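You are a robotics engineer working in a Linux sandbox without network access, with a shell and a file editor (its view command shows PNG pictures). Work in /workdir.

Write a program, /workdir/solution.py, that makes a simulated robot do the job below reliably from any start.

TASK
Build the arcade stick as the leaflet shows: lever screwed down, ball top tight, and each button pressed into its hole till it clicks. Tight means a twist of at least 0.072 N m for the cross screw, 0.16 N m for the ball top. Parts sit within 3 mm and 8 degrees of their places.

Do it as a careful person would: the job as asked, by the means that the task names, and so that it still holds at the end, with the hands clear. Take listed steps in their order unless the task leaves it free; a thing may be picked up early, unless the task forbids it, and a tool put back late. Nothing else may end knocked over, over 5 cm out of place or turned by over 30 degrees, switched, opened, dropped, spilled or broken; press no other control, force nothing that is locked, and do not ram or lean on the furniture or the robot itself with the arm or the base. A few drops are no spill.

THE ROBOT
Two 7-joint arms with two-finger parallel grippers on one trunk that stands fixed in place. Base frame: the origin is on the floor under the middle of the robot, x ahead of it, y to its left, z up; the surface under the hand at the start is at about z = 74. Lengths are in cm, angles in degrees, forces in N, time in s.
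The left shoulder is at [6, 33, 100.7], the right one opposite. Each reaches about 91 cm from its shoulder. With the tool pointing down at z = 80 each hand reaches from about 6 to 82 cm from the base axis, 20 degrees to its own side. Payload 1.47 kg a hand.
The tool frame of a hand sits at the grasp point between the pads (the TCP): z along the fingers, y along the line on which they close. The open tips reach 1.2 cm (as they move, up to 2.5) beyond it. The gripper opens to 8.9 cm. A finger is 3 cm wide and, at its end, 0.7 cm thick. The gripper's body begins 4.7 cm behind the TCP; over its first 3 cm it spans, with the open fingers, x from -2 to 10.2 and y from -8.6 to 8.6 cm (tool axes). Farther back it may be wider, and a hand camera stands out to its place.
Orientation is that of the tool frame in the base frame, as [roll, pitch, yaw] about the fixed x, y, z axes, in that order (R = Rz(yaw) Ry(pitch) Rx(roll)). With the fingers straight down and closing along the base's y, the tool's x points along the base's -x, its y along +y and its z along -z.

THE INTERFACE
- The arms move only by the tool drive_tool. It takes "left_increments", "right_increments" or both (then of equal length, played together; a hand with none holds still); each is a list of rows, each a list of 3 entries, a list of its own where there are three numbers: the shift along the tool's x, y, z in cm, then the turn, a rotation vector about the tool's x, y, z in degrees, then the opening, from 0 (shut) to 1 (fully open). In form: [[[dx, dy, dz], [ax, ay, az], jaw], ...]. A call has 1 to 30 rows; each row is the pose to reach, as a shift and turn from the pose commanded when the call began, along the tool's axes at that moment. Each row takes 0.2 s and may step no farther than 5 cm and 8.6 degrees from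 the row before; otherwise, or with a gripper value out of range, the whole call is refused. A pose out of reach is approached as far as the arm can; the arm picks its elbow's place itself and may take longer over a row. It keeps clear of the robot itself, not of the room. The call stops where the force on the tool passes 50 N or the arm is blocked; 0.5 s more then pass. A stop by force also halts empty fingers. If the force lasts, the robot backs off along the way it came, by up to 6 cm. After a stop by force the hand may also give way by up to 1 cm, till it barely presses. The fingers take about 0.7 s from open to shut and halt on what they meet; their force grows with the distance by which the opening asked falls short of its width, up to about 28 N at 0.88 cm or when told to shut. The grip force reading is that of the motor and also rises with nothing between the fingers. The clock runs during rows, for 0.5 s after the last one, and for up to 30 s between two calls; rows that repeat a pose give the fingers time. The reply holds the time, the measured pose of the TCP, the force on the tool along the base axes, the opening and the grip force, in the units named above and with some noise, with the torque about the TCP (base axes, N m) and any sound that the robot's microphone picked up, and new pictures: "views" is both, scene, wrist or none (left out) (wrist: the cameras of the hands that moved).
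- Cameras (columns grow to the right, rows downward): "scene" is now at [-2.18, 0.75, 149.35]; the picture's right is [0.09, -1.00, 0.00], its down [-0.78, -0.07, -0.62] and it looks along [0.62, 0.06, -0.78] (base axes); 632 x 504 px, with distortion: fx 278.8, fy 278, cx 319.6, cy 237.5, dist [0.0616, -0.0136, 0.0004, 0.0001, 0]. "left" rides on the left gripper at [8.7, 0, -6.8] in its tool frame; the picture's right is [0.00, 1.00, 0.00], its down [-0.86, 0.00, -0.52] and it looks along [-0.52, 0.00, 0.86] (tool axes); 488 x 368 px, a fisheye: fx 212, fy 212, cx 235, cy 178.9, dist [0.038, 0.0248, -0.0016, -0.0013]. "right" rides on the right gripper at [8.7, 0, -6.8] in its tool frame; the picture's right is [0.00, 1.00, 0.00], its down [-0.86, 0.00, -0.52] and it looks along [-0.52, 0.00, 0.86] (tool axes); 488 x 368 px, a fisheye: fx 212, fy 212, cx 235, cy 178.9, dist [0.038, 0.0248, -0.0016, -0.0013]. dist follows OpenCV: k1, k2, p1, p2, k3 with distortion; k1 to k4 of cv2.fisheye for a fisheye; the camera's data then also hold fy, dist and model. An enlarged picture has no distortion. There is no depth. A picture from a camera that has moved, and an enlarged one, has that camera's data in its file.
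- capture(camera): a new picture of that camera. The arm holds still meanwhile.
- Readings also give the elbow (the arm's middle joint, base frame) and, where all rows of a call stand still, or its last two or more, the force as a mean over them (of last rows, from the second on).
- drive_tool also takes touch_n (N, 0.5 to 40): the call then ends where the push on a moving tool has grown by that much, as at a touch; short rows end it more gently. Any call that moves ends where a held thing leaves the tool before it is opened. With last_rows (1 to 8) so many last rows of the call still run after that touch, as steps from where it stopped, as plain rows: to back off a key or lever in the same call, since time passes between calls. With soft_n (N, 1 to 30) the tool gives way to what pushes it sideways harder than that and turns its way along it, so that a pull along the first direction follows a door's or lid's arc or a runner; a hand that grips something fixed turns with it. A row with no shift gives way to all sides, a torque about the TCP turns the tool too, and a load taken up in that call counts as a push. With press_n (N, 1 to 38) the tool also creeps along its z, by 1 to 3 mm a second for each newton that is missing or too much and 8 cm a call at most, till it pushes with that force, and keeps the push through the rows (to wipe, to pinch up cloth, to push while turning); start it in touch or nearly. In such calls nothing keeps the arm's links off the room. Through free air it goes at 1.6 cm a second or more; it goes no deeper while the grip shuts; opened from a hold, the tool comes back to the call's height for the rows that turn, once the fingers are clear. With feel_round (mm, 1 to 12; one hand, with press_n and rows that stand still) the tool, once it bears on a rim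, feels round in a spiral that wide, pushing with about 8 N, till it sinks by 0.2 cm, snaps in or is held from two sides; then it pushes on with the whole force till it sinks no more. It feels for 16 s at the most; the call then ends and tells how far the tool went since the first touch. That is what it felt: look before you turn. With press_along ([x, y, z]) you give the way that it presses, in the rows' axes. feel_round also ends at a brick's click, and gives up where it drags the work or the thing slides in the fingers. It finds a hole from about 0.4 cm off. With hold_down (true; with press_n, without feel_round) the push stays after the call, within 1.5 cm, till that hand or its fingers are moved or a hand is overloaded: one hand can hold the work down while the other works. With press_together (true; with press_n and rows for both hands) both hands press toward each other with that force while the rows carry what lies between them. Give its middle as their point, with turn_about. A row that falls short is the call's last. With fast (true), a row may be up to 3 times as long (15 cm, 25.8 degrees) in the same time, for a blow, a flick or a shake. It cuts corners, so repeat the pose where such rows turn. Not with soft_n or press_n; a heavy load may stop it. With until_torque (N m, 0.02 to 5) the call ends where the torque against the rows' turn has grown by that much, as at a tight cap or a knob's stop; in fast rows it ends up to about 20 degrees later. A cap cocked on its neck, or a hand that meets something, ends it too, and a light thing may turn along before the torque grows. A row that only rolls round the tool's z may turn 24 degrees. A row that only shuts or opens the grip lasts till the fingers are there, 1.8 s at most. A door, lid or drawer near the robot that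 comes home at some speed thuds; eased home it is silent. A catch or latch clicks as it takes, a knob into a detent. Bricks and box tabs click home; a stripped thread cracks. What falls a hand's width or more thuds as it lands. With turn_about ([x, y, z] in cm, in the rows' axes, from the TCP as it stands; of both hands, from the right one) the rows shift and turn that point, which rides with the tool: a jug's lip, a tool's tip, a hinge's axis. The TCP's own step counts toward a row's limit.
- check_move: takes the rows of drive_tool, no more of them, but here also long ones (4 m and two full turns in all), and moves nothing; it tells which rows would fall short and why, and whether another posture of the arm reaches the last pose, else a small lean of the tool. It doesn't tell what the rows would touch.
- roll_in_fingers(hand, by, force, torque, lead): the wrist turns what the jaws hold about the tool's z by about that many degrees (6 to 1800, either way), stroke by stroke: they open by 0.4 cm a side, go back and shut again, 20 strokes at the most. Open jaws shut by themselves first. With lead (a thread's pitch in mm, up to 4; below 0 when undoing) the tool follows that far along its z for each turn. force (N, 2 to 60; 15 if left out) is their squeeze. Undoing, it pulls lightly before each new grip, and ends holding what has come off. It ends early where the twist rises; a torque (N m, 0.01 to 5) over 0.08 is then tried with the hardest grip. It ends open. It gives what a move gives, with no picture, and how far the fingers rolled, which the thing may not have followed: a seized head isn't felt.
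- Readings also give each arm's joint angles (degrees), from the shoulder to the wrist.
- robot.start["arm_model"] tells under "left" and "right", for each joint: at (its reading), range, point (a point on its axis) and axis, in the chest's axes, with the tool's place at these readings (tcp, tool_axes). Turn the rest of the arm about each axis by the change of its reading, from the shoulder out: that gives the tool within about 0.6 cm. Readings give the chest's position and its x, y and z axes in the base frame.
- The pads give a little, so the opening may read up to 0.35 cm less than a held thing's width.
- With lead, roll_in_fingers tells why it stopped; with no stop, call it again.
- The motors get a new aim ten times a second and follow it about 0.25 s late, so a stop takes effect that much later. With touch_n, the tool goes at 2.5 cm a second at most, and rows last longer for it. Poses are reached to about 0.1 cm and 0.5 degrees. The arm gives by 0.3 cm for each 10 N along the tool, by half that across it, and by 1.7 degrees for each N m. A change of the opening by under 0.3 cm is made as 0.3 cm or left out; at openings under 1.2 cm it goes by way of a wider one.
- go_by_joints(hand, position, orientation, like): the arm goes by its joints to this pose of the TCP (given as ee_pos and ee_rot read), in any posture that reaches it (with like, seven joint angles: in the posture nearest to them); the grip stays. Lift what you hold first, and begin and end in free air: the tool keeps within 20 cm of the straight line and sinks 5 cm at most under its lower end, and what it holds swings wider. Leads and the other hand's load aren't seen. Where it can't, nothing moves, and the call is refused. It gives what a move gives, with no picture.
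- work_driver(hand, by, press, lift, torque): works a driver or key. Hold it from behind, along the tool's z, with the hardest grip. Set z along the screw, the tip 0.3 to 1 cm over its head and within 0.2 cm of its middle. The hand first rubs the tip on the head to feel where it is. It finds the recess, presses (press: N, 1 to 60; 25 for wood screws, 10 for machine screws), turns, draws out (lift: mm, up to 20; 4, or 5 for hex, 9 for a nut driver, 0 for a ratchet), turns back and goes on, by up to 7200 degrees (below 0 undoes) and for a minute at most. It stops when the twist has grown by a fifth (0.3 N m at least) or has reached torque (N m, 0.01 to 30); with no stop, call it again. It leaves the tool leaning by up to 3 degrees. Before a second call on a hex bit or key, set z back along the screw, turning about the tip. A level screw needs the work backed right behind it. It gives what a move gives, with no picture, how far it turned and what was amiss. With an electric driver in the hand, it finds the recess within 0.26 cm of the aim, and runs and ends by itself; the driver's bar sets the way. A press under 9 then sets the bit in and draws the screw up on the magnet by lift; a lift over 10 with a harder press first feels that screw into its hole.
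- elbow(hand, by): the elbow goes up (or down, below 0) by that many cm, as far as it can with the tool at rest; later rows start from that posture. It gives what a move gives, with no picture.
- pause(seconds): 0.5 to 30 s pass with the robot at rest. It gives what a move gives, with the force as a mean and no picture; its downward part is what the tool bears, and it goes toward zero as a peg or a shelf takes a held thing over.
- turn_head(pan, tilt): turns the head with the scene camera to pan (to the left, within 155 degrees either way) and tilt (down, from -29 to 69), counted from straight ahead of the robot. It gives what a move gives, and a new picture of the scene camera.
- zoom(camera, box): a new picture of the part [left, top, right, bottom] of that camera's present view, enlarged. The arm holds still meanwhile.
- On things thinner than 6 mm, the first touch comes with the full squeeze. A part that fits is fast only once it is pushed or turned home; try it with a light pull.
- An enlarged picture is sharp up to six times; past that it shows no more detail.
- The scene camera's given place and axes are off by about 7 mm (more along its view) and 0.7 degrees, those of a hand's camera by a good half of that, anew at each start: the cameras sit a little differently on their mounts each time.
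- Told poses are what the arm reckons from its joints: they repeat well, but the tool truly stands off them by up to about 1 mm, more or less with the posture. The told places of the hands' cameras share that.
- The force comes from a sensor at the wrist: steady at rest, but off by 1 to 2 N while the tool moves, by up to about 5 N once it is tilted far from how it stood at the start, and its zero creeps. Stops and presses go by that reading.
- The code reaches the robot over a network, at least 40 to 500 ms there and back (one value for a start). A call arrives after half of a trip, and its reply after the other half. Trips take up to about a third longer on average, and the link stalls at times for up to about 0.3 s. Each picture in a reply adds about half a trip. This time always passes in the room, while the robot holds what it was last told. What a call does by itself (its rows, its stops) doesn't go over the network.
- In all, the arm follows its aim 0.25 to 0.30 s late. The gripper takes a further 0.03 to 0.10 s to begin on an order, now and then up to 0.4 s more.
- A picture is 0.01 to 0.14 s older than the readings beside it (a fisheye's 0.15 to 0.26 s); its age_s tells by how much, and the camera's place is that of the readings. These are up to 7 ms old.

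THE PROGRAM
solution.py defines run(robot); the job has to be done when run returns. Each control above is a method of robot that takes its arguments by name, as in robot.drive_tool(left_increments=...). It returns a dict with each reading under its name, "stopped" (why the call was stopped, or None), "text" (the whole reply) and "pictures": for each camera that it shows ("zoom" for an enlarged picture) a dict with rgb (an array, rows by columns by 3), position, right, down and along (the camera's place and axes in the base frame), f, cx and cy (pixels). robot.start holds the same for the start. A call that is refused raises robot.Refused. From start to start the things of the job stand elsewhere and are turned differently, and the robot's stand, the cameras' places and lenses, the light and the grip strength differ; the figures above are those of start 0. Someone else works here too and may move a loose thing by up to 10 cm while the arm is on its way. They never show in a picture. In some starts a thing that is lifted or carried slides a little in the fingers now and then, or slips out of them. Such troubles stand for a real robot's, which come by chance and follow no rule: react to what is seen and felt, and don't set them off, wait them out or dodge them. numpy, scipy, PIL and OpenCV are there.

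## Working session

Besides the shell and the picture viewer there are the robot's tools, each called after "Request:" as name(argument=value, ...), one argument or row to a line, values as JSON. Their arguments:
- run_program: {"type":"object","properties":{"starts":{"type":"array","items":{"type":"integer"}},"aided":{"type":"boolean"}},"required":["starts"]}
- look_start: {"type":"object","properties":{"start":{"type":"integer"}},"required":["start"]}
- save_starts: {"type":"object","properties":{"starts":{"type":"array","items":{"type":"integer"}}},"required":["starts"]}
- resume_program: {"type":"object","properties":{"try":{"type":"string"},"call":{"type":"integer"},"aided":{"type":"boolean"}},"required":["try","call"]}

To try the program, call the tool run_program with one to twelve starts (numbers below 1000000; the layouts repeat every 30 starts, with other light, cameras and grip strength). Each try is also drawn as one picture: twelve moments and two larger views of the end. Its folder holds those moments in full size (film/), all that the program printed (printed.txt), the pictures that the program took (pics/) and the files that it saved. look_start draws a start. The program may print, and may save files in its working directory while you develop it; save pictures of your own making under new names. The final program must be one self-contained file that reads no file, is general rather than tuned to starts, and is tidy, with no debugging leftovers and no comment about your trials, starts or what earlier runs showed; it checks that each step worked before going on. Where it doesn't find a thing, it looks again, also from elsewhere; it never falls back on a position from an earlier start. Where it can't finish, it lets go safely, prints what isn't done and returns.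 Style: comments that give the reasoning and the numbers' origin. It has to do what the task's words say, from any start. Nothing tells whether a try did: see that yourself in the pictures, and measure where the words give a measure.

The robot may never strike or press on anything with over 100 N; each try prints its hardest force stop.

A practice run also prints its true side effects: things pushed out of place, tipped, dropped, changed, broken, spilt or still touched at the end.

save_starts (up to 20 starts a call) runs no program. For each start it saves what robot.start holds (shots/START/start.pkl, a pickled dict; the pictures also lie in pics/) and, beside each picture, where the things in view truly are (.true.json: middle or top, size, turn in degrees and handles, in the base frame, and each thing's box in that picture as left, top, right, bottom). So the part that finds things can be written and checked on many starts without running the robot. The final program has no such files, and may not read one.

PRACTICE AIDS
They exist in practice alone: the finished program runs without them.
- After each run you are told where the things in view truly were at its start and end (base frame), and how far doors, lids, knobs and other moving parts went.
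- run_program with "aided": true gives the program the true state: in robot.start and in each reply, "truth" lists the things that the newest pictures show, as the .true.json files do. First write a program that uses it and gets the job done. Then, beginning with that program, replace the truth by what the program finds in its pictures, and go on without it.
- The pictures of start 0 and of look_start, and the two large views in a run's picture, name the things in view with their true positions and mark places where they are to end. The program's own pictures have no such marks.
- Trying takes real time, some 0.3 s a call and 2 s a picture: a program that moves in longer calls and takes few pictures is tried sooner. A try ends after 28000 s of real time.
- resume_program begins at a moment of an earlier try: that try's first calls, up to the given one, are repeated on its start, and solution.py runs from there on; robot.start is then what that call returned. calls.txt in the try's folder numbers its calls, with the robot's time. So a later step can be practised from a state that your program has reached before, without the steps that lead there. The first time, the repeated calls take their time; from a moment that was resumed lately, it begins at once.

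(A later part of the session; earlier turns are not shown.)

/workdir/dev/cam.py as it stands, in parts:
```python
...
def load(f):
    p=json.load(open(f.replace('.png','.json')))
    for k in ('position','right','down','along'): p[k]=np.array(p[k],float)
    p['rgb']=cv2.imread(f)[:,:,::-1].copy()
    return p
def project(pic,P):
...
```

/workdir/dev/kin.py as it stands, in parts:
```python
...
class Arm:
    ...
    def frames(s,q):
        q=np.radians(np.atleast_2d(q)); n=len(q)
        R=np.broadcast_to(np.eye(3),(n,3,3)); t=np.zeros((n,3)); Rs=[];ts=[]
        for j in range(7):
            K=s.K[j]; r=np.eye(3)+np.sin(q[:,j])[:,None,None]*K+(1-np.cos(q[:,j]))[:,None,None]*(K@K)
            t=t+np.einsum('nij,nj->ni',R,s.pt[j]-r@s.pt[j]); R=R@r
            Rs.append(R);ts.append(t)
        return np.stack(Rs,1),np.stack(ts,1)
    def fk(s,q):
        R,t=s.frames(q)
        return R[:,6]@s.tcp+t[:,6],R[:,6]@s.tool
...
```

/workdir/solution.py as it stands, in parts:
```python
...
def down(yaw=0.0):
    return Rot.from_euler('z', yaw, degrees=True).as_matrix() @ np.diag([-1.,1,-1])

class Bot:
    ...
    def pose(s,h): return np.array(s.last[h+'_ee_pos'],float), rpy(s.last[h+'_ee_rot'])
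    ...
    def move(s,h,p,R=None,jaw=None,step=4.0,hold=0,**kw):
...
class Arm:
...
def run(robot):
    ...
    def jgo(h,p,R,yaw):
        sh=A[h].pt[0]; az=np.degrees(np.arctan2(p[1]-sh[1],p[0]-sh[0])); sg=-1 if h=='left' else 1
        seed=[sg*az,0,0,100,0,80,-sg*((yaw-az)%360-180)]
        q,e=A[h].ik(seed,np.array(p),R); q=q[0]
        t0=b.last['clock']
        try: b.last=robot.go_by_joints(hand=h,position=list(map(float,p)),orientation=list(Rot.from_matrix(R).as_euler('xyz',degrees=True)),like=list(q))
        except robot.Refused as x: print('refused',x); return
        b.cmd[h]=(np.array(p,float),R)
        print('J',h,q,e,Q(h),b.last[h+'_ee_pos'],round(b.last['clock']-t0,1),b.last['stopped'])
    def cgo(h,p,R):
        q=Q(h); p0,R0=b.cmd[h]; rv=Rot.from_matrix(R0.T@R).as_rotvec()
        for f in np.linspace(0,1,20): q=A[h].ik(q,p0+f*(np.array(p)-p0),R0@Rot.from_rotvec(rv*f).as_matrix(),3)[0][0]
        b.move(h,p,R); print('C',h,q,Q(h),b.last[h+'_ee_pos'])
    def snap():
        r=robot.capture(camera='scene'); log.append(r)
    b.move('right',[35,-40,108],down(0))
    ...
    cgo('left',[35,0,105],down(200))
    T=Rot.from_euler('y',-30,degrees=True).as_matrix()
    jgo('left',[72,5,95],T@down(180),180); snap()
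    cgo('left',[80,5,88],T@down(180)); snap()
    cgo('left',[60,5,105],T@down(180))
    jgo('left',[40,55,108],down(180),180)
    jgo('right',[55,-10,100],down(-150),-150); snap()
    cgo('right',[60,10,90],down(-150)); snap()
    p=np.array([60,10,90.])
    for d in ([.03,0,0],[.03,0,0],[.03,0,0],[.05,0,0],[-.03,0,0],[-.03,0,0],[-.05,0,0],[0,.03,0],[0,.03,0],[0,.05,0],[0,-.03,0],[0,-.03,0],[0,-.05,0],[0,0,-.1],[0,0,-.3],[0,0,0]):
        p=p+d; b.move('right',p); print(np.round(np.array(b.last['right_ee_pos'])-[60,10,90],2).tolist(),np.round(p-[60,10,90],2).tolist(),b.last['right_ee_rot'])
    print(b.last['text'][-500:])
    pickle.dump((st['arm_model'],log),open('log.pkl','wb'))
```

Request:
run_program(
  starts=[12],
)

```text
start 12: the program ran to its end; ended at 53 s after 37 calls; force stops 0; side effects: none; picture: runs/008_start12/film.png
truly, at the start (base frame, cm): arcade stick case middle [62.5, -2.0, 76.6], turned -90.0 degrees; joystick lever middle [46.3, 18.8, 77.7], turned 116.0 degrees; dust washer middle [73.0, 25.5, 76.9], turned -94.0 degrees; ball top middle [69.1, 39.5, 75.7], turned -13.0 degrees; pink push button middle [46.9, -23.1, 75.6], turned -132.0 degrees; white push button middle [53.7, -38.2, 75.6], turned 47.0 degrees; green push button middle [73.6, -45.3, 75.6], turned -120.0 degrees; blue push button middle [69.0, -29.2, 75.6], turned -179.0 degrees; red push button middle [79.8, -22.4, 75.6], turned 118.0 degrees; grey push button middle [62.1, -30.6, 75.6], turned -119.0 degrees; orange push button middle [45.2, -6.4, 75.6], turned 18.0 degrees; yellow push button middle [53.1, -21.0, 75.6], turned 159.0 degrees; electric cross screwdriver middle [49.5, 33.2, 89.9], turned -83.0 degrees; way bar (green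 end pushed in: it drives in; red: o middle [49.0, 33.2, 84.8], slid to 0.5 (shut -0.5, open 0.5); electric cross screwdriver shaft middle [49.6, 33.2, 79.5], turned to -0.0 degrees (shut 0.0, open 360.0); tool block middle [49.6, 33.2, 77.5], turned -83.0 degrees
truly, at the end (base frame, cm): arcade stick case middle [62.5, -2.0, 76.6], turned -90.0 degrees; joystick lever middle [46.3, 18.8, 77.7], turned 116.0 degrees; dust washer middle [73.0, 25.5, 76.9], turned -94.0 degrees; cross screw middle [77.9, -4.0, 74.3], turned 154.0 degrees; cross screw middle [79.9, 0.0, 74.4], turned 56.0 degrees; ball top middle [69.1, 39.5, 75.7], turned -13.0 degrees; pink push button middle [46.9, -23.1, 75.6], turned -132.0 degrees; white push button middle [53.7, -38.2, 75.6], turned 47.0 degrees; green push button middle [73.6, -45.3, 75.6], turned -120.0 degrees; blue push button middle [69.0, -29.2, 75.6], turned -179.0 degrees; red push button middle [79.8, -22.4, 75.6], turned 118.0 degrees; grey push button middle [62.1, -30.6, 75.6], turned -119.0 degrees; orange push button middle [45.2, -6.4, 75.6], turned 18.0 degrees; yellow push button middle [53.1, -21.0, 75.6], turned 159.0 degrees; screw holder middle [72.9, 24.1, 75.6], turned -94.0 degrees; electric cross screwdriver middle [49.5, 33.2, 89.9], turned -83.0 degrees
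truly, parts that move: way bar (green end pushed in: it drives in; red: o slides from -5 (shut) to 5 (open) mm: 5 at the start, 5 to 5 on the way, 5 at the end; electric cross screwdriver shaft turns from 0 (shut) to 360 (open) degrees: -0 at the start, -0 to -0 on the way, -0 at the end
.2 10.4] [60.06, -9.98, 95.02]
C left [ 26.6   6.7  26.7 121.4  -3.8  52.7 -64.6] [ 26.3   6.8  27.  121.1  -3.9  53.2 -64.6] [35.0, -4.95, 90.04]
C left [ 24.4  11.7  24.  134.8  -8.3  34.8 -65.2] [ 24.3  11.7  24.1 134.7  -8.4  35.1 -65.2] [34.98, -0.01, 80.06]
C left [ 21.8  -8.7  24.9 111.8   3.7  76.1  65.5] [ 21.4  -8.8  25.2 111.8   3.9  76.   65.5] [35.02, -0.05, 105.1]
J left [ 27.9  32.   -3.1  86.3 -18.8  35.8  38.4] [0.] [ 28.5  31.9  -3.7  86.5 -18.8  35.7  38.7] [71.95, 4.94, 95.06] 2.4 None
C left [ 24.1  53.7  -2.3  61.6 -15.7  37.9  33.4] [ 24.4  53.8  -2.6  61.5 -15.7  37.9  33.7] [80.03, 4.95, 87.98]
C left [ 34.2   6.8  -2.8 105.1 -21.6  44.   43.9] [ 34.2   6.8  -2.9 105.2 -21.6  43.8  44. ] [60.03, 5.0, 104.87]
J left [-32.9 -14.3  -0.  113.3   0.   81.  -32.9] [0.] [-31.4 -14.2  -1.3 113.1  -0.1  81.  -32.7] [40.09, 54.99, 108.04] 3.2 None
J right [25.1 12.8 -0.  95.6 -0.  71.6 -4.9] [0.] [26.6 12.9 -1.6 95.5  0.2 71.7 -5.1] [55.05, -9.99, 99.99] 3.7 None
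C right [37.7 52.   1.6 50.7 -1.3 77.3  9. ] [37.5 52.2  2.2 50.1 -1.9 77.8  9.2] [60.04, 9.96, 90.08]
[0.05, -0.01, 0.04] [0.03, 0.0, 0.0] [179.9, 0.0, 30.1]
[0.04, -0.02, 0.04] [0.06, 0.0, 0.0] [179.9, 0.0, 30.1]
[0.16, -0.03, 0.01] [0.09, 0.0, 0.0] [179.9, 0.1, 30.1]
[0.16, -0.02, 0.02] [0.14, 0.0, 0.0] [179.9, 0.0, 30.1]
[0.16, -0.02, 0.02] [0.11, 0.0, 0.0] [179.9, 0.0, 30.1]
[0.16, -0.02, 0.02] [0.08, 0.0, 0.0] [179.9, 0.0, 30.1]
[0.05, -0.01, 0.02] [0.03, 0.0, 0.0] [179.9, 0.0, 30.1]
[0.05, -0.02, 0.02] [0.03, 0.03, 0.0] [179.9, 0.0, 30.1]
[0.02, 0.09, 0.01] [0.03, 0.06, 0.0] [179.9, 0.0, 30.1]
[0.02, 0.08, 0.02] [0.03, 0.11, 0.0] [179.9, 0.0, 30.1]
[0.02, 0.08, 0.02] [0.03, 0.08, 0.0] [179.9, 0.0, 30.1]
[0.02, 0.08, 0.02] [0.03, 0.05, 0.0] [179.9, 0.0, 30.1]
[0.06, -0.02, 0.02] [0.03, 0.0, 0.0] [179.9, 0.0, 30.1]
[0.05, -0.02, -0.09] [0.03, 0.0, -0.1] [179.9, 0.0, 30.1]
[0.03, -0.03, -0.45] [0.03, 0.0, -0.4] [179.9, 0.1, 30.1]
[0.04, -0.02, -0.42] [0.03, 0.0, -0.4] [179.9, 0.0, 30.1]
os: [60.04, 9.98, 89.58]
right_ee_rot: [179.9, 0.0, 30.1]
right_force: [0.2, -0.5, -0.1]
right_mean force: [0.26, -0.54, -0.01]
right_wrist_torque: [0.08, 0.03, 0.01]
right_width: 8.88
right_finger_force: 0.1
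right_joint angles: [37.4, 52.1, 2.3, 51.1, -1.9, 76.8, 9.2]
right_elbow: [26.79, -16.82, 114.51]
right joints allow a turn about the tool's z of: [180.0, -190.0]
chest position: [-0.0, -0.0, 100.72]
chest axes: [[1.0, 0.0, 0.0], [0.0, 1.0, 0.0], [0.0, 0.0, 1.0]]
head pan, tilt: [1.5, 50.4]
```

```bash
cd /workdir
cd dev; cat > ov.py <<'EOF'
from kin import *; from cam import *; import pickle
am,log=pickle.load(open('../runs/008_start12/log.pkl','rb'))
A={h:Arm(am[h],np.array([0,0,100.72])) for h in am}
# link, x, y, z (from shoulder, zero posture), r
B=[(2,0,0,12,6.5),(2,0,0,20,6.5),(2,3,-3,27,7),(3,5.25,-5,29.3,6.5),(3,5.25,4,29.3,6.5),(3,0,5,36,5.5),(3,-2.5,2,43,5.5),(4,-2.5,0,50,5.5),(4,-2.5,0,57,5.5),(4,-2.5,3,63.5,5.5),(5,-2.5,-2,63.5,5.5),(5,-10.1,0,63.5,5.5),(5,-10.1,0,70,4.5)]
ims=[]
for r in log:
    pic=r['pictures']['scene']; im=cv2.resize(pic['rgb'],None,fx=1.5,fy=1.5,interpolation=cv2.INTER_CUBIC)
    for h,a in A.items():
        R,t=a.frames(r[h+'_joint angles']); R=R[0];t=t[0]
        for l,x,y,z,rad in B:
            P=R[l]@(a.pt[0]+[x,y,z])+t[l]; d=(P-pic['position'])
            if d@pic['along']<10: continue
            v=d/np.linalg.norm(d); e1=np.cross(v,[0,1,0.1]);e1/=np.linalg.norm(e1);e2=np.cross(v,e1)
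            an=np.linspace(0,6.3,30)[:,None]
            cv2.polylines(im,[(project(pic,P+rad*(np.cos(an)*e1+np.sin(an)*e2))*1.5).astype(np.int32)],True,[(255,0,0),(0,160,0),(0,0,255),(200,0,200)][l-2],1)
        p,Rt=a.fk(r[h+'_joint angles'])
        for v in ([0,0,0],[8.7,0,-6.8],[0,0,-15],[10.2,0,-4.7]):
            cv2.circle(im,tuple((project(pic,p[0]+Rt[0]@v)*1.5).astype(int)),3,(255,128,0),-1)
    ims.append(im[30:480,130:800])
cv2.imwrite('/tmp/f.png',np.vstack([np.hstack([ims[0],ims[1]]),np.hstack([ims[2],ims[4]]),np.hstack([ims[5],ims[6]])])[:,:,::-1])
EOF
python3 ov.py
```

```text
Traceback (most recent call last):
  File "/workdir/dev/ov.py", line 10, in <module>
    R,t=a.frames(r[h+'_joint angles']); R=R[0];t=t[0]
                 ~^^^^^^^^^^^^^^^^^^^
KeyError: 'left_joint angles'
```

View /tmp/f.png

```text
The path /tmp/f.png does not exist. Please provide a valid path.
```

```bash
cd /workdir; python3 - <<'EOF'
s=open('solution.py').read()
s=s.replace("r=robot.capture(camera='scene'); log.append(r)","r=robot.capture(camera='scene'); log.append({**b.last,'pictures':r['pictures']})")
s=s[:s.index("    p=np.array([60,10,90.])")]
s=s.replace("print('J'","(lambda *a:0)('J'").replace("print('C'","(lambda *a:0)('C'")
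s+='''
    cgo('right',[50,-2,100],down(-180))
    for yaw in (-180,-90,-270):
        cgo('right',[40,-2,100],down(yaw))
        u=project(log[0]['pictures']['scene'],[40,-2,108]); r=robot.zoom(camera='scene',box=[u[0]-85,u[1]-68,u[0]+85,u[1]+68]); log.append({**b.last,'pictures':r['pictures']})
    pickle.dump((st['arm_model'],log),open('log.pkl','wb'))
    # does the case slide?
    cgo('right',[62.5,-20,95],down(-180))
    b.move('right',[62.5,-20,95],jaw=0,hold=4); b.move('right',[62.5,-19,78.5])
    for y in (-17.5,-17,-16,-15,-13,-10):
        b.move('right',[62.5,y,78.5],step=0.3,touch_n=25); print(b.last['right_ee_pos'],b.last['right_force'])
    b.move('right',[62.5,-19,78.5]); b.move('right',[62.5,-19,100],views='both')
'''
open('solution.py','w').write(s)
EOF
```

```text
(no output)
```

Request:
run_program(
  starts=[12],
)

```text
start 12: the program ran to its end; ended at 74 s after 39 calls; force stops 0; side effects: none; picture: runs/009_start12/film.png
truly, at the start (base frame, cm): arcade stick case middle [62.5, -2.0, 76.6], turned -90.0 degrees; joystick lever middle [46.3, 18.8, 77.7], turned 116.0 degrees; dust washer middle [73.0, 25.5, 76.9], turned -94.0 degrees; ball top middle [69.1, 39.5, 75.7], turned -13.0 degrees; pink push button middle [46.9, -23.1, 75.6], turned -132.0 degrees; white push button middle [53.7, -38.2, 75.6], turned 47.0 degrees; green push button middle [73.6, -45.3, 75.6], turned -120.0 degrees; blue push button middle [69.0, -29.2, 75.6], turned -179.0 degrees; red push button middle [79.8, -22.4, 75.6], turned 118.0 degrees; grey push button middle [62.1, -30.6, 75.6], turned -119.0 degrees; orange push button middle [45.2, -6.4, 75.6], turned 18.0 degrees; yellow push button middle [53.1, -21.0, 75.6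], turned 159.0 degrees; electric cross screwdriver middle [49.5, 33.2, 89.9], turned -83.0 degrees; way bar (green end pushed in: it drives in; red: o middle [49.0, 33.2, 84.8], slid to 0.5 (shut -0.5, open 0.5); electric cross screwdriver shaft middle [49.6, 33.2, 79.5], turned to -0.0 degrees (shut 0.0, open 360.0); tool block middle [49.6, 33.2, 77.5], turned -83.0 degrees
truly, at the end (base frame, cm): arcade stick case middle [62.5, 5.7, 76.6], turned -91.0 degrees; joystick lever middle [46.3, 18.8, 77.7], turned 116.0 degrees; dust washer middle [73.5, 29.2, 76.9], turned -96.0 degrees; cross screw middle [77.9, -4.0, 74.3], turned 154.0 degrees; cross screw middle [80.0, -0.1, 74.3], turned 3.0 degrees; ball top middle [69.1, 39.5, 75.7], turned -13.0 degrees; pink push button middle [46.9, -23.1, 75.6], turned -132.0 degrees; white push button middle [53.7, -38.2, 75.6], turned 47.0 degrees; green push button middle [73.6, -45.3, 75.6], turned -120.0 degrees; blue push button middle [69.0, -29.2, 75.6], turned -179.0 degrees; red push button middle [79.8, -22.4, 75.6], turned 118.0 degrees; grey push button middle [62.1, -30.6, 75.6], turned -119.0 degrees; orange push button middle [45.2, -6.4, 75.6], turned 18.0 degrees; yellow push button middle [53.1, -21.0, 75.6], turned 159.0 degrees; electric cross screwdriver middle [49.5, 33.2, 89.9], turned -83.0 degrees; way bar (green end pushed in: it drives in; red: o middle [49.0, 33.2, 84.8], slid to 0.5 (shut -0.5, open 0.5)
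truly, parts that move: way bar (green end pushed in: it drives in; red: o slides from -5 (shut) to 5 (open) mm: 5 at the start, 5 to 5 on the way, 5 at the end; electric cross screwdriver shaft turns from 0 (shut) to 360 (open) degrees: -0 at the start, -0 to -0 on the way, -0 at the end
[62.46, -17.68, 78.49] [-0.8, -3.0, 0.7]
STOP right None want [ 62.5 -17.   78.5] at [62.47, -17.68, 78.48]
[62.47, -17.68, 78.48] [-4.3, -9.0, 2.5]
STOP right None want [ 62.5 -16.   78.5] at [62.71, -16.6, 78.43]
[62.71, -16.6, 78.43] [-1.2, -15.0, 2.1]
[62.5, -14.94, 78.52] [-0.3, -14.5, 1.6]
[62.5, -13.04, 78.43] [0.7, -15.6, 0.7]
[62.52, -9.99, 78.43] [1.0, -15.1, 0.6]
STOP right None want [ 62.5 -19.   78.5] at [62.33, -17.65, 78.66]
```

```bash
cd /workdir; cd dev; sed -i 's/008_start12/009_start12/; s/^for r in log:/for r in log[:7]:/' ov.py; python3 ov.py
```

```text
(no output)
```

View /tmp/f.png

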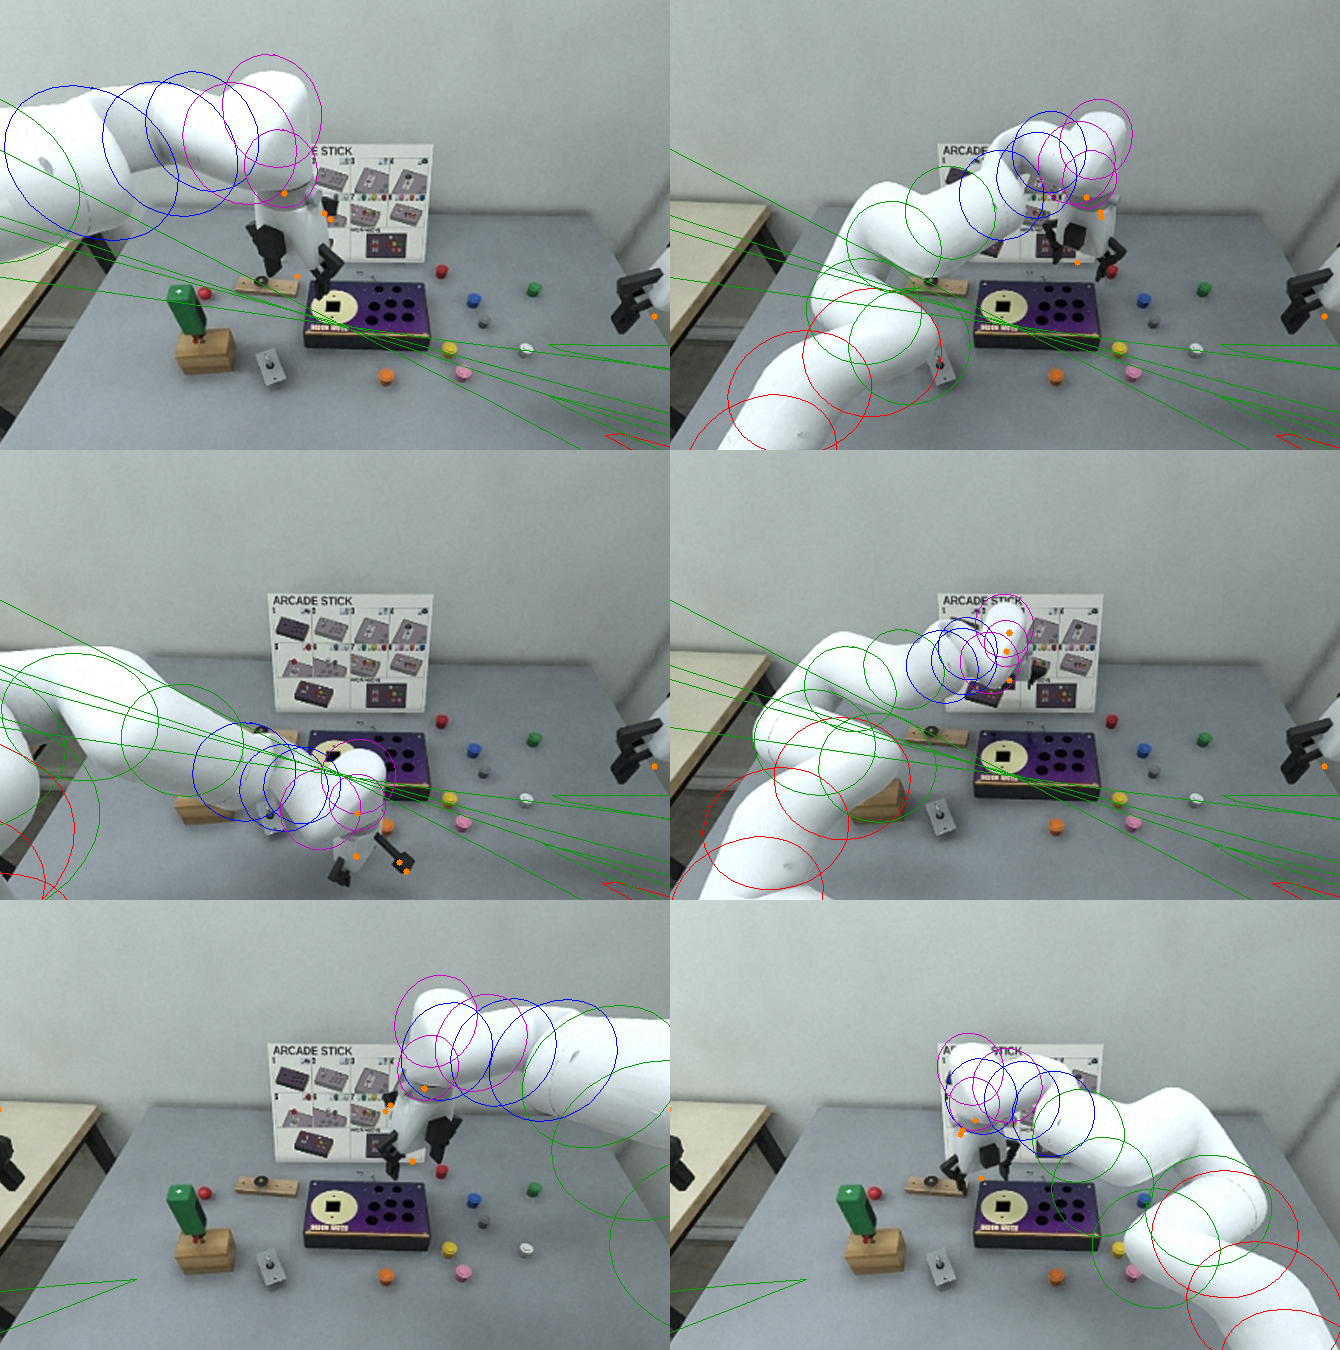

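```bash
cd /workdir/dev; cat > ov2.py <<'EOF'
from kin import *; from cam import *; import pickle
am,log=pickle.load(open('../runs/009_start12/log.pkl','rb'))
ims=[]
for r in log[7:]:
    pic=r['pictures']['zoom']; im=pic['rgb'].copy()
    p=np.array(r['right_ee_pos']); Rt=Rot.from_euler('xyz',r['right_ee_rot'],degrees=True).as_matrix()
    for v in ([0,0,0],[8.7,0,-6.8],[0,0,-15],[10.2,0,-4.7],[0,8.6,-4.7],[0,-8.6,-4.7],[0,0,-4.7],[0,4.45,1.25],[0,-4.45,1.25],[0,0,-10]):
        cv2.circle(im,tuple((project(pic,p+Rt@v)).astype(int)),3,(255,128,0),-1)
    ims.append(im[:,130:560])
cv2.imwrite('/tmp/f.png',np.hstack(ims)[:,:,::-1])
EOF
python3 ov2.py
```

```text
(no output)
```

View /tmp/f.png

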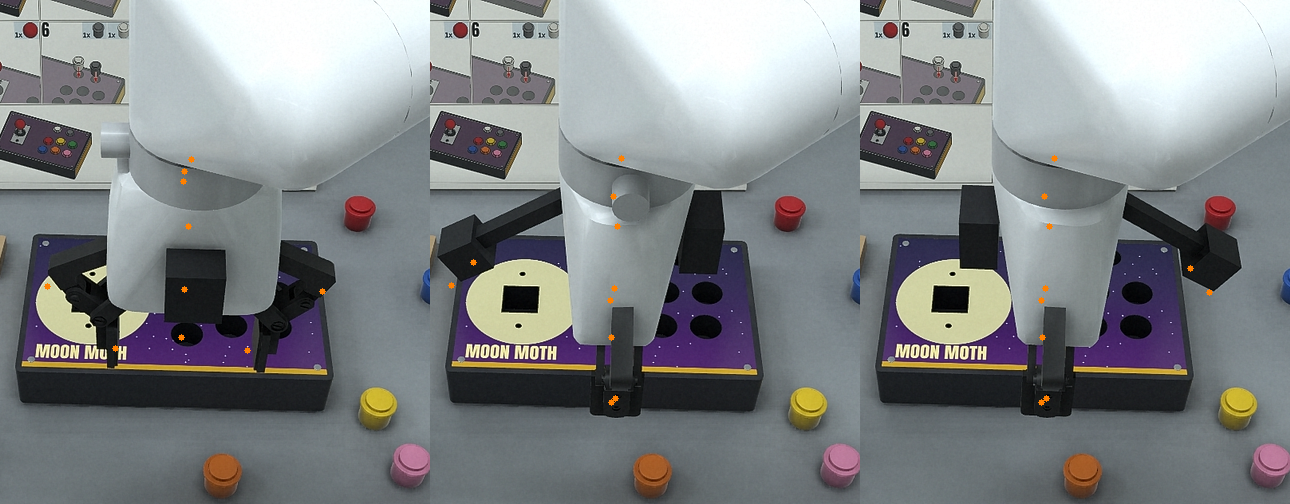

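```bash
cd /workdir/dev; cat > p1_core.py <<'EOF'
"""Builds the arcade stick: lever, two screws, dust washer, ball top, eight buttons.

Lengths are in cm and angles in degrees, in the robot's base frame, unless said otherwise.
"""
import math

import cv2
import numpy as np
from scipy import ndimage, optimize
from scipy.spatial.transform import Rotation

TABLE = 74.0                    # height of the table top, from the robot's description
UP = np.array([0.0, 0.0, 1.0])
FULL_OPEN = 8.88                # the opening that the gripper reads when told 1


class Failed(Exception):
    """A step did not work out; the text says which and how."""


# ---------------------------------------------------------------- geometry

def turn(vector):
    """Rotation matrix (or matrices) of a rotation vector in degrees."""
    return Rotation.from_rotvec(np.array(vector, float), degrees=True).as_matrix()


def turn_of(matrix):
    """Rotation vector, in degrees, of a rotation matrix (or matrices)."""
    return Rotation.from_matrix(matrix).as_rotvec(degrees=True)


def heading(angle):
    """Level unit vector at this angle from the base's x."""
    return np.array([math.cos(math.radians(angle)), math.sin(math.radians(angle)), 0.0])


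def bearing(vector):
    return math.degrees(math.atan2(vector[1], vector[0]))


def unit(vector):
    return vector / (np.linalg.norm(vector, axis=-1, keepdims=True) + 1e-12)


def level_gap(a, b):
    return math.hypot(a[0] - b[0], a[1] - b[1])


def at_height(point, z):
    return np.array([point[0], point[1], z], float)


def wrap(angle, period=360.0):
    return (angle + period / 2) % period - period / 2


def tool_axes(facing, lean=0.0):
    """Axes of a tool that points down with its camera toward `facing`.

    `lean` swings the fingertips toward `facing`, about the line on which the fingers close, so the
    pads stay upright and can still take an upright round thing.
    """
    return turn(facing * UP) @ np.diag([1.0, -1.0, -1.0]) @ turn([0, lean, 0])


def tip_reach(width):
    """How far the fingertips lie beyond the TCP; measured by touching the table at these openings."""
    return float(np.interp(width, [0, 0.8, 2.2, 3.6, 5.3, 7.0, 8.9], [2.47, 2.52, 2.54, 2.49, 2.25, 1.87, 1.25]))


# ---------------------------------------------------------------- the room, as far as the arms must avoid it

class Block:
    """An upright prism from the table to `top`: a rectangle with rounded corners (or a circle)."""

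    def __init__(self, centre, top, length=0.0, width=0.0, yaw=0.0, radius=0.0):
        self.centre, self.top, self.radius = at_height(centre, 0.0), top, radius
        self.half = np.array([length, width]) / 2
        self.axes = turn(yaw * UP)[:2, :2]

    def level_distance(self, points):
        beyond = np.abs((points[..., :2] - self.centre[:2]) @ self.axes) - self.half
        outside = np.hypot(np.maximum(beyond[..., 0], 0), np.maximum(beyond[..., 1], 0))
        return outside + np.minimum(beyond.max(-1), 0) - self.radius

    def distance(self, points):
        aside, above = self.level_distance(points), points[..., 2] - self.top
        return np.hypot(np.maximum(aside, 0), np.maximum(above, 0)) + np.minimum(np.maximum(aside, above), 0)


class Room(dict):
    """The blocks that stand for each known thing, by the thing's name."""

    def blocks(self, skip=()):
        return [block for name, blocks in self.items() if name not in skip for block in blocks]

    def distance(self, points, skip=()):
        """Distance of each point from the table and from all things but those in `skip`."""
        flat = points.reshape(-1, 3)
        least = flat[:, 2] - TABLE if 'table' not in skip else np.full(len(flat), 99.0)
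        for block in self.blocks(skip):
            near = flat[:, 2] < block.top + 10      # 10 cm exceeds any sphere's radius with its margin
            least[near] = np.minimum(least[near], block.distance(flat[near]))
        return least.reshape(points.shape[:-1])

    def free_radius(self, point, skip=()):
        return min(float(block.level_distance(np.asarray(point))) for block in self.blocks(skip))


# ---------------------------------------------------------------- the arm

# Spheres round the links, matched to the arm's outline in head camera pictures: the joint that
# carries the sphere (from 0), its place from the shoulder with all joints at zero (y outward), its
# radius. The radii include 1 cm for what that match may have missed.
ARM_SPHERES = np.array([
    (2, 0, 0, 12, 7), (2, 0, 0, 20, 7), (2, 3, -1, 27, 7), (3, 5.25, -1, 29.3, 7), (3, 5.25, 7, 29.3, 7),
    (3, 0, 8, 34, 6.5), (3, -2.5, 4, 39, 6.5), (3, -2.5, 0, 45, 6), (4, -2.5, 0, 51, 6), (4, -2.5, 5, 57, 5.5),
    (4, -2.5, 5, 63.5, 5.5), (5, -2.5, -1, 63.5, 6), (5, -10.1, 0, 63.5, 6), (5, -10.1, 0, 70, 5.2)])


def hand_spheres(width):
    """Spheres (x, y, z, radius in the tool frame) round a hand whose fingers stand `width` apart."""
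    tip = tip_reach(width)
    spheres = [(0, -3, -6.9, 2.4), (0, 0, -6.9, 2.4), (0, 3, -6.9, 2.4),       # body
               (0, -2, -11, 3.5), (0, 2, -11, 3.5), (0, 0, -15, 4.2),
               (-3.9, 0, -9.4, 1.9), (-3.9, 0, -12, 1.9),                       # counterweight
               (9.2, 0, -7.2, 2.4), (6.3, 0, -10.5, 1.2)]                       # camera and its stalk
    for side in (-1, 1):
        pad = width / 2
        spheres += [(x, side * (pad + 0.35), tip - back, 0.37)
                    for x in (-1.15, -0.4, 0.4, 1.15) for back in (0.37, 1.2)]
        spheres += [(x, side * (pad + 0.5), tip - back, 0.7) for x in (-0.8, 0.8) for back in (2.2, 3.6)]
        spheres += [(0, side * (pad + 0.7), tip - 1.5, 0.6), (0, side * (pad + 0.8), tip - 5.4, 1.5),
                    (0, side * (pad + 2.9), tip - 7.2, 1.5)]                    # rib and knuckles
    return np.array(spheres)


class Arm:
    """Kinematics of one arm, from the model that the robot gives. Works on many postures at once."""

    def __init__(self, model, chest):
        self.low, self.high = np.array(model['range']).T
        axes, shift, points, directions = np.eye(3), np.zeros(3), [], []
        for point, axis, reading in zip(model['point'], model['axis'], model['at']):
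            point, axis = np.array(point), unit(np.array(axis))
            points.append(axes @ point + shift + chest)
            directions.append(axes @ axis)
            back = turn(-reading * axis)
            shift, axes = shift + axes @ (point - back @ point), axes @ back
        self.points, self.directions = np.array(points), np.array(directions)
        self.tcp = axes @ model['tcp'] + shift + chest
        self.tool = Rotation.from_matrix(axes @ np.array(model['tool_axes']).T).as_matrix()
        self.shoulder = self.points[0]
        self.side = np.sign(self.shoulder[1])       # the arms mirror each other
        self.cross = np.array([np.cross(np.eye(3), axis) for axis in self.directions])

    def links(self, joints):
        angles = np.radians(np.atleast_2d(joints))[:, :, None, None]
        steps = np.eye(3) + np.sin(angles) * self.cross + (1 - np.cos(angles)) * (self.cross @ self.cross)
        axes, shifts = np.empty_like(steps), np.empty(steps.shape[:3])
        rotation, shift = np.broadcast_to(np.eye(3), steps[:, 0].shape), 0.0
        for j, point in enumerate(self.points):
            shift = shift + (rotation @ (point - steps[:, j] @ point)[..., None])[..., 0]
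            rotation = rotation @ steps[:, j]
            axes[:, j], shifts[:, j] = rotation, shift
        return axes, shifts

    def solve(self, joints, position, axes, rounds):
        """Least joint motion to these tool poses, which is how the robot itself follows rows.

        Returns the postures and how far each falls short (a radian counts as 20 cm).
        """
        joints = np.array(np.atleast_2d(joints), float)
        for done in range(rounds + 1):
            rotations, shifts = self.links(joints)
            tcp = rotations[:, 6] @ self.tcp + shifts[:, 6]
            now = rotations[:, 6] @ self.tool
            error = np.hstack([position - tcp, 20 * np.radians(turn_of(axes @ now.transpose(0, 2, 1)))])
            if done == rounds:
                return joints, np.linalg.norm(error, axis=1)
            spin = np.einsum('njab,jb->nja', rotations, self.directions)
            pivot = np.einsum('njab,jb->nja', rotations, self.points) + shifts
            jacobian = np.concatenate([np.cross(spin, tcp[:, None] - pivot), 20 * spin], 2)
            pull = np.linalg.solve(jacobian.transpose(0, 2, 1) @ jacobian + 0.5 * np.eye(6), error[..., None])
            step = np.degrees(jacobian @ pull)[..., 0]
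            step *= np.minimum(1, 15 / (np.abs(step).max(1, keepdims=True) + 1e-9))
            joints = np.clip(joints + step, self.low, self.high)

    def polar(self, position, axes, last_joint=0.0):
        """A pose as (azimuth, radius, height, tilt about two level axes, yaw), seen from the shoulder.

        The yaw is the camera's side, from straight outward; it is unwound so as to match the last
        joint, which is at its ends when the camera faces the shoulder.
        """
        azimuth = bearing(position - self.shoulder)
        local = turn(-azimuth * UP) @ axes
        swing = np.cross(-UP, local[:, 2])
        tilt = unit(swing) * math.degrees(math.atan2(np.linalg.norm(swing), -local[2, 2]))
        yaw, expected = bearing((turn(-tilt) @ local)[:, 0]), self.side * last_joint
        return np.array([azimuth, level_gap(position, self.shoulder), position[2], tilt[0], tilt[1],
                         expected + wrap(yaw - expected)])

    def poses(self, polar):
        """Positions and axes of an array of polar poses."""
        flat = polar.reshape(-1, 6)
        round_shoulder = turn(flat[:, :1] * UP)
        position = self.shoulder * [1, 1, 0] + round_shoulder[:, :, 0] * flat[:, 1:2] + flat[:, 2:3] * UP
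        axes = round_shoulder @ turn(np.c_[flat[:, 3:5], np.zeros(len(flat))]) @ turn(flat[:, 5:] * UP)
        shape = polar.shape[:-1]
        return position.reshape(*shape, 3), (axes @ tool_axes(0)).reshape(*shape, 3, 3)

    def upright_postures(self, position, axes):
        """Postures with the elbow up that reach these poses, and how far each falls short."""
        polar = np.array([self.polar(p, a) for p, a in zip(position, axes)])
        seed = np.tile([0.0, 15, 0, 95, 0, 70, 0], (len(polar), 1))
        seed[:, 0], seed[:, 6] = -self.side * polar[:, 0], self.side * polar[:, 5]
        return self.solve(seed, position, axes, 25)

    def strained(self, joints):
        """True where a joint is within 4 degrees of its end, or the arm nearly straight (J4 near 23)."""
        return ((joints < self.low + 4) | (joints > self.high - 4)).any(-1) | (joints[..., 3] < 38)

    def spheres(self, joints, on_tool):
        """Centres and radii of the arm's spheres, followed by those of `on_tool`."""
        rotations, shifts = self.links(joints)
        link = np.r_[ARM_SPHERES[:, 0].astype(int), np.full(len(on_tool), 6)]
        at_zero = np.vstack([self.shoulder + ARM_SPHERES[:, 1:4] * [1, self.side, 1],
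                             self.tcp + on_tool[:, :3] @ self.tool.T])
        centres = np.einsum('nsab,sb->nsa', rotations[:, link], at_zero) + shifts[:, link]
        return centres, np.r_[ARM_SPHERES[:, 4], on_tool[:, 3]]


# ---------------------------------------------------------------- moving a hand

NOTHING = np.zeros((0, 4))
TRAVEL_MARGIN = 1.5     # room kept round the hand on its way; things are mapped to about 0.7 cm


class Hand:
    """One arm with its gripper: plans clear paths and drives them."""

    def __init__(self, robot, name, room):
        self.robot, self.name, self.room = robot, name, room
        self.arm = Arm(robot.start['arm_model'][name], np.array(robot.start['chest position']))
        self.opening = FULL_OPEN    # the opening last asked for
        self.load = NOTHING         # spheres round what is held, in the tool frame
        self.read(robot.start)

    def read(self, reply):
        def value(key):
            return np.array(reply[f'{self.name}_{key}'], float)
        self.reply, self.position, self.joints = reply, value('ee_pos'), value('joint angles')
        self.axes = Rotation.from_euler('xyz', value('ee_rot'), degrees=True).as_matrix()
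        self.width, self.force, self.torque = float(value('width')), value('force'), value('wrist_torque')
        return reply

    def to_base(self, point):
        return self.position + self.axes @ point

    def to_tool(self, point):
        return (point - self.position) @ self.axes

    # ---- driving

    def rows(self, positions, axes):
        """Rows through these poses. They count from the measured pose, so errors don't add up."""
        jaw = float(np.clip(self.opening / FULL_OPEN, 0, 1))
        return [[self.to_tool(p).tolist(), turn_of(self.axes.T @ a).tolist(), jaw] for p, a in zip(positions, axes)]

    def drive(self, positions, axes, **options):
        """Drives through the poses, 30 rows to a call. Returns why it stopped, or None."""
        for first in range(0, len(positions), 30):
            rows = self.rows(positions[first:first + 30], axes[first:first + 30])
            if self.read(self.robot.drive_tool(**{self.name + '_increments': rows}, **options))['stopped']:
                return self.reply['stopped']
        return None

    def line(self, position, axes=None, step=2.0, about=np.zeros(3)):
        """Poses on the straight way from here; the tool point `about` goes straight while the tool turns."""
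        axes = self.axes if axes is None else axes
        start, end, spin = self.to_base(about), position + axes @ about, turn_of(self.axes.T @ axes)
        count = max(1, math.ceil(np.linalg.norm(end - start) / step), math.ceil(np.linalg.norm(spin) / 7))
        share = np.arange(1, count + 1)[:, None] / count
        turned = self.axes @ turn(share * spin)
        return start + share * (end - start) - turned @ about, turned

    def move(self, position, axes=None, step=2.0, about=np.zeros(3), **options):
        return self.drive(*self.line(position, axes, step, about), **options)

    def shift(self, by, **options):
        return self.move(self.position + by, **options)

    def hold(self, rows=3, **options):
        return self.drive([self.position] * rows, [self.axes] * rows, **options)

    def set_opening(self, width):
        self.opening = width
        self.hold(4)
        return self.width

    # ---- planning

    def clearance(self, joints, width, skip=(), load=None):
        """Least distance between the room and the arm, hand and load, for each posture."""
        on_tool = np.vstack([hand_spheres(width), self.load if load is None else load])
        centres, radii = self.arm.spheres(joints, on_tool)
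        return (self.room.distance(centres, skip) - radii).min(1)

    def rate(self, positions, axes, width, skip=(), load=None):
        """Clearance at each pose with the elbow up; minus infinity where the arm can't get there."""
        joints, short = self.arm.upright_postures(positions, axes)
        clear = self.clearance(joints, width, skip, load)
        return np.where((short < 0.05) & ~self.arm.strained(joints), clear, -np.inf)

    def rehearse(self, positions, axes):
        """Postures along several paths (path, pose, ...) from here, and which paths can be followed."""
        joints, along = np.tile(self.joints, (len(positions), 1)), []
        able = np.ones(len(positions), bool)
        for k in range(positions.shape[1]):
            joints, short = self.arm.solve(joints, positions[:, k], axes[:, k], 2)
            able &= (short < 0.3) & ((joints > self.arm.low + 1) & (joints < self.arm.high - 1)).all(1)
            along.append(joints)
        return np.stack(along, 1), able & ~self.arm.strained(joints)

    def routes(self, goal):
        """Ways to a polar pose: straight, or up, round the shoulder and down, at several heights."""
        here = self.arm.polar(self.position, self.axes, self.joints[6])
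        yield np.linspace(here, goal, 6)
        for height in (84, 88, 93, 98, 104, 110):
            if height < max(here[2], goal[2]) - 5:
                continue
            for furthest in (80, 60, 48, 36):
                if furthest < 80 and furthest > max(here[1], goal[1]):
                    continue
                corners = np.array([here, here, here, goal, goal, goal])
                corners[2:4, 2] = np.maximum(corners[2:4, 2], height)
                corners[2:4, 1] = np.minimum(corners[2:4, 1], furthest)
                for end, inner in ((1, 2), (4, 3)):
                    # Leave and arrive upright for as long as the arm reaches that high.
                    rise = 99 if corners[end, 1] < 62 else 5
                    corners[end, 2] = min(corners[inner, 2], corners[end, 2] + rise)
                yield corners

    @staticmethod
    def sample(corners):
        """Polar poses along the corners, no farther apart than one row may step."""
        poses = []
        for a, b in zip(corners[:-1], corners[1:]):
            change = np.abs(b - a)
            shift = math.hypot(math.radians(change[0]) * max(a[1], b[1]), change[1], change[2])
            spin = abs(b[0] - a[0] + b[5] - a[5]) + math.hypot(change[3], change[4])
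            spin += change[0] * math.radians(max(math.hypot(a[3], a[4]), math.hypot(b[3], b[4])))
            count = math.ceil(max(shift / 3.5, spin / 7.5) - 1e-6)
            poses += [a + (b - a) * k / count for k in range(1, count + 1)]
        return np.array(poses or [corners[-1]])

    def plan(self, position, axes, skip=()):
        """The shortest clear path to a pose, as positions and axes; None if there is none."""
        posture = self.arm.upright_postures(position[None], axes[None])[0][0]
        paths = sorted(map(self.sample, self.routes(self.arm.polar(position, axes, posture[6]))), key=len)
        longest = len(paths[-1])
        positions, turned = self.arm.poses(np.array([np.pad(p, ((0, longest - len(p)), (0, 0)), 'edge') for p in paths]))
        joints, able = self.rehearse(positions, turned)
        width = self.width if len(self.load) else self.opening
        at_start = self.clearance(self.joints, width, skip)[0]
        for k in np.flatnonzero(able):
            count = len(paths[k])
            steps = np.vstack([self.joints, joints[k, :count]])
            halves = np.linspace(0, count, 2 * count + 1)
            clear = self.clearance(np.array([np.interp(halves, range(count + 1), q) for q in steps.T]).T, width, skip)
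            # The full margin can't be had right at the ends, which lie close to the work.
            asked = np.minimum.reduce([np.full(len(halves), TRAVEL_MARGIN), at_start - 0.3 + 0.2 * halves,
                                       max(clear[-1], 0.2) - 0.1 + 0.2 * (count - halves)])
            if (clear >= asked).all():
                return positions[k, :count], turned[k, :count]
        return None

    def travel(self, position, axes, skip=()):
        """Goes to a pose by a clear path, if need be by way of the rest pose. False if there is no way."""
        path = self.plan(position, axes, skip)
        if path is None and self.rest():
            path = self.plan(position, axes, skip)
        if path is None:
            return False
        # An unforeseen touch ends the move: 12 N is well above the force reading's drift.
        if self.drive(*path):
            self.shift(3 * UP)
            raise Failed(f'the {self.name} hand met something on its way')
        return True

    def rest(self):
        """Goes high up beside the table's middle, out of the other arm's and the head camera's way.

        Rows let the elbow wander, so there it is set upright again.
        """
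        position = self.arm.shoulder + 26 * heading(32 * self.arm.side)
        position[2] = 108
        axes = tool_axes(32 * self.arm.side)
        if np.linalg.norm(position - self.position) > 2:
            path = self.plan(position, axes)
            if path is None or self.drive(*path):
                return False
        like = self.arm.upright_postures(position[None], axes[None])[0][0]
        if np.abs(like - self.joints).max() > 12:
            self.read(self.robot.go_by_joints(
                hand=self.name, position=position.tolist(), like=like.tolist(),
                orientation=Rotation.from_matrix(axes).as_euler('xyz', degrees=True).tolist()))
        return True
EOF
cat > t_truth.py <<'EOF'

# ---- dev helpers (truth)
import pickle
np.set_printoptions(precision=2,suppress=True,linewidth=170)
TRUTH={}
def note(reply):
    t=reply.get('truth') or []
    t=t['things'] if isinstance(t,dict) else t
    sc=[x for x in t if x['name']=='cross screw']
    for x in t:
        if x['name']!='cross screw': TRUTH[x['name']]=x
    if sc: TRUTH['screws']=sc
    return reply
def tpos(n): return np.array(TRUTH[n]['centre'],float)
def truth_room(room):
    for n,x in TRUTH.items():
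        if n=='screws' or 'size' not in x: continue
        room[n]=[Block(x['centre'],x['foot_top_z'][1],x['size'][0],x['size'][1],x['yaw'])]
    if 'joystick lever' in TRUTH:
        x=TRUTH['joystick lever']; room['joystick lever']=[Block(x['centre'],x['foot_top_z'][1]-4.2,4.4,8.8,x['yaw']),Block(x['centre'],x['foot_top_z'][1],radius=0.6)]
def proj(pic,P):
    d=np.array(P,float)-pic['position']; x,y,z=d@pic['right'],d@pic['down'],d@pic['along']
    if pic.get('model')=='fisheye':
        r=math.hypot(x,y); th=math.atan2(r,z); k=pic['dist']
        td=th*(1+k[0]*th**2+k[1]*th**4+k[2]*th**6+k[3]*th**8)
        return np.array([pic['cx']+pic['f']*td*x/r,pic['cy']+pic['fy']*td*y/r])
    return np.array([pic['cx']+pic['f']*x/z,pic['cy']+pic['f']*y/z])
def tz(robot,cam,P,half):
    pic=robot.capture(camera=cam)['pictures'][cam]
    u=proj(pic,P); H,W=pic['rgb'].shape[:2]
    return note(robot.zoom(camera=cam,box=[float(max(0,u[0]-half)),float(max(0,u[1]-half)),float(min(W,u[0]+half)),float(min(H,u[1]+half))]))
def show(h,tag):
    extra=[l for l in h.reply['text'].split('\n') if not any(l.startswith(k) for k in('clock','left_','right_','chest','head pan','left joints','right joints'))]
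    print(tag,h.position,'w',h.width,'F',h.force,'T',h.torque,' | '.join(extra)[:330])
def tr(n):
    for x in (TRUTH[n] if n=='screws' else [TRUTH[n]]): print('  truth',n,x['centre'],'yaw',x.get('yaw'),'tilt',x.get('tilt'))
EOF
cat > t1.py <<'EOF'
def run(robot):
    room=Room(); L=Hand(robot,'left',room); R=Hand(robot,'right',room); note(robot.start); truth_room(room)
    R.rest(); L.rest()
    note(robot.capture(camera='scene')); tz(robot,'scene',[58,22,76],45); truth_room(room); tr('screws')
    c=TRUTH['arcade stick case']; CA=turn(c['yaw']*UP); C=at_height(c['centre'],79.2)
    lv=TRUTH['joystick lever']; P=tpos('joystick lever')
    hole=C+CA@[-8,0,0]; dy=wrap(c['yaw']-lv['yaw'],180)
    f=lv['yaw']+90; f=wrap(f+20,180)-20
    L.set_opening(3.0)
    print(L.travel(at_height(P,87),tool_axes(f)))
    tz(robot,'left',P,70)
    L.move(at_height(P,78.6+2.5),tool_axes(f)); L.set_opening(0); show(L,'grip')
    L.shift(10*UP); tz(robot,'left',L.to_base([0,0,4]),70); tr('joystick lever')
    off=L.position-tpos('joystick lever'); print(off)
    print(L.travel(at_height(hole,81.1+5.2+1.5),tool_axes(f+dy),skip=['joystick lever']))
    L.move(at_height(hole,81.1+5.2+.6),tool_axes(f+dy))
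    tz(robot,'left',L.to_base([0,0,5]),70); tr('joystick lever'); print(hole,c['yaw'])
    L.shift(-4*UP,step=0.3,touch_n=4); show(L,'down')
    L.hold(3,press_n=10,feel_round=4); show(L,'feel')
    L.set_opening(3); L.shift(5*UP); tz(robot,'left',hole,70); tr('joystick lever'); tr('arcade stick case')
    L.travel(at_height(hole,92)-5*heading(f+dy+90),tool_axes(f+dy+90,-25)); tz(robot,'left',hole,60)
EOF
cat > mk.sh <<'EOF'
#!/bin/bash
cd /workdir/dev; cat "$@" > /workdir/solution.py; python3 -m py_compile /workdir/solution.py && echo ok
EOF
chmod +x mk.sh; ./mk.sh p1_core.py t_truth.py t1.py
```

```text
ok
```

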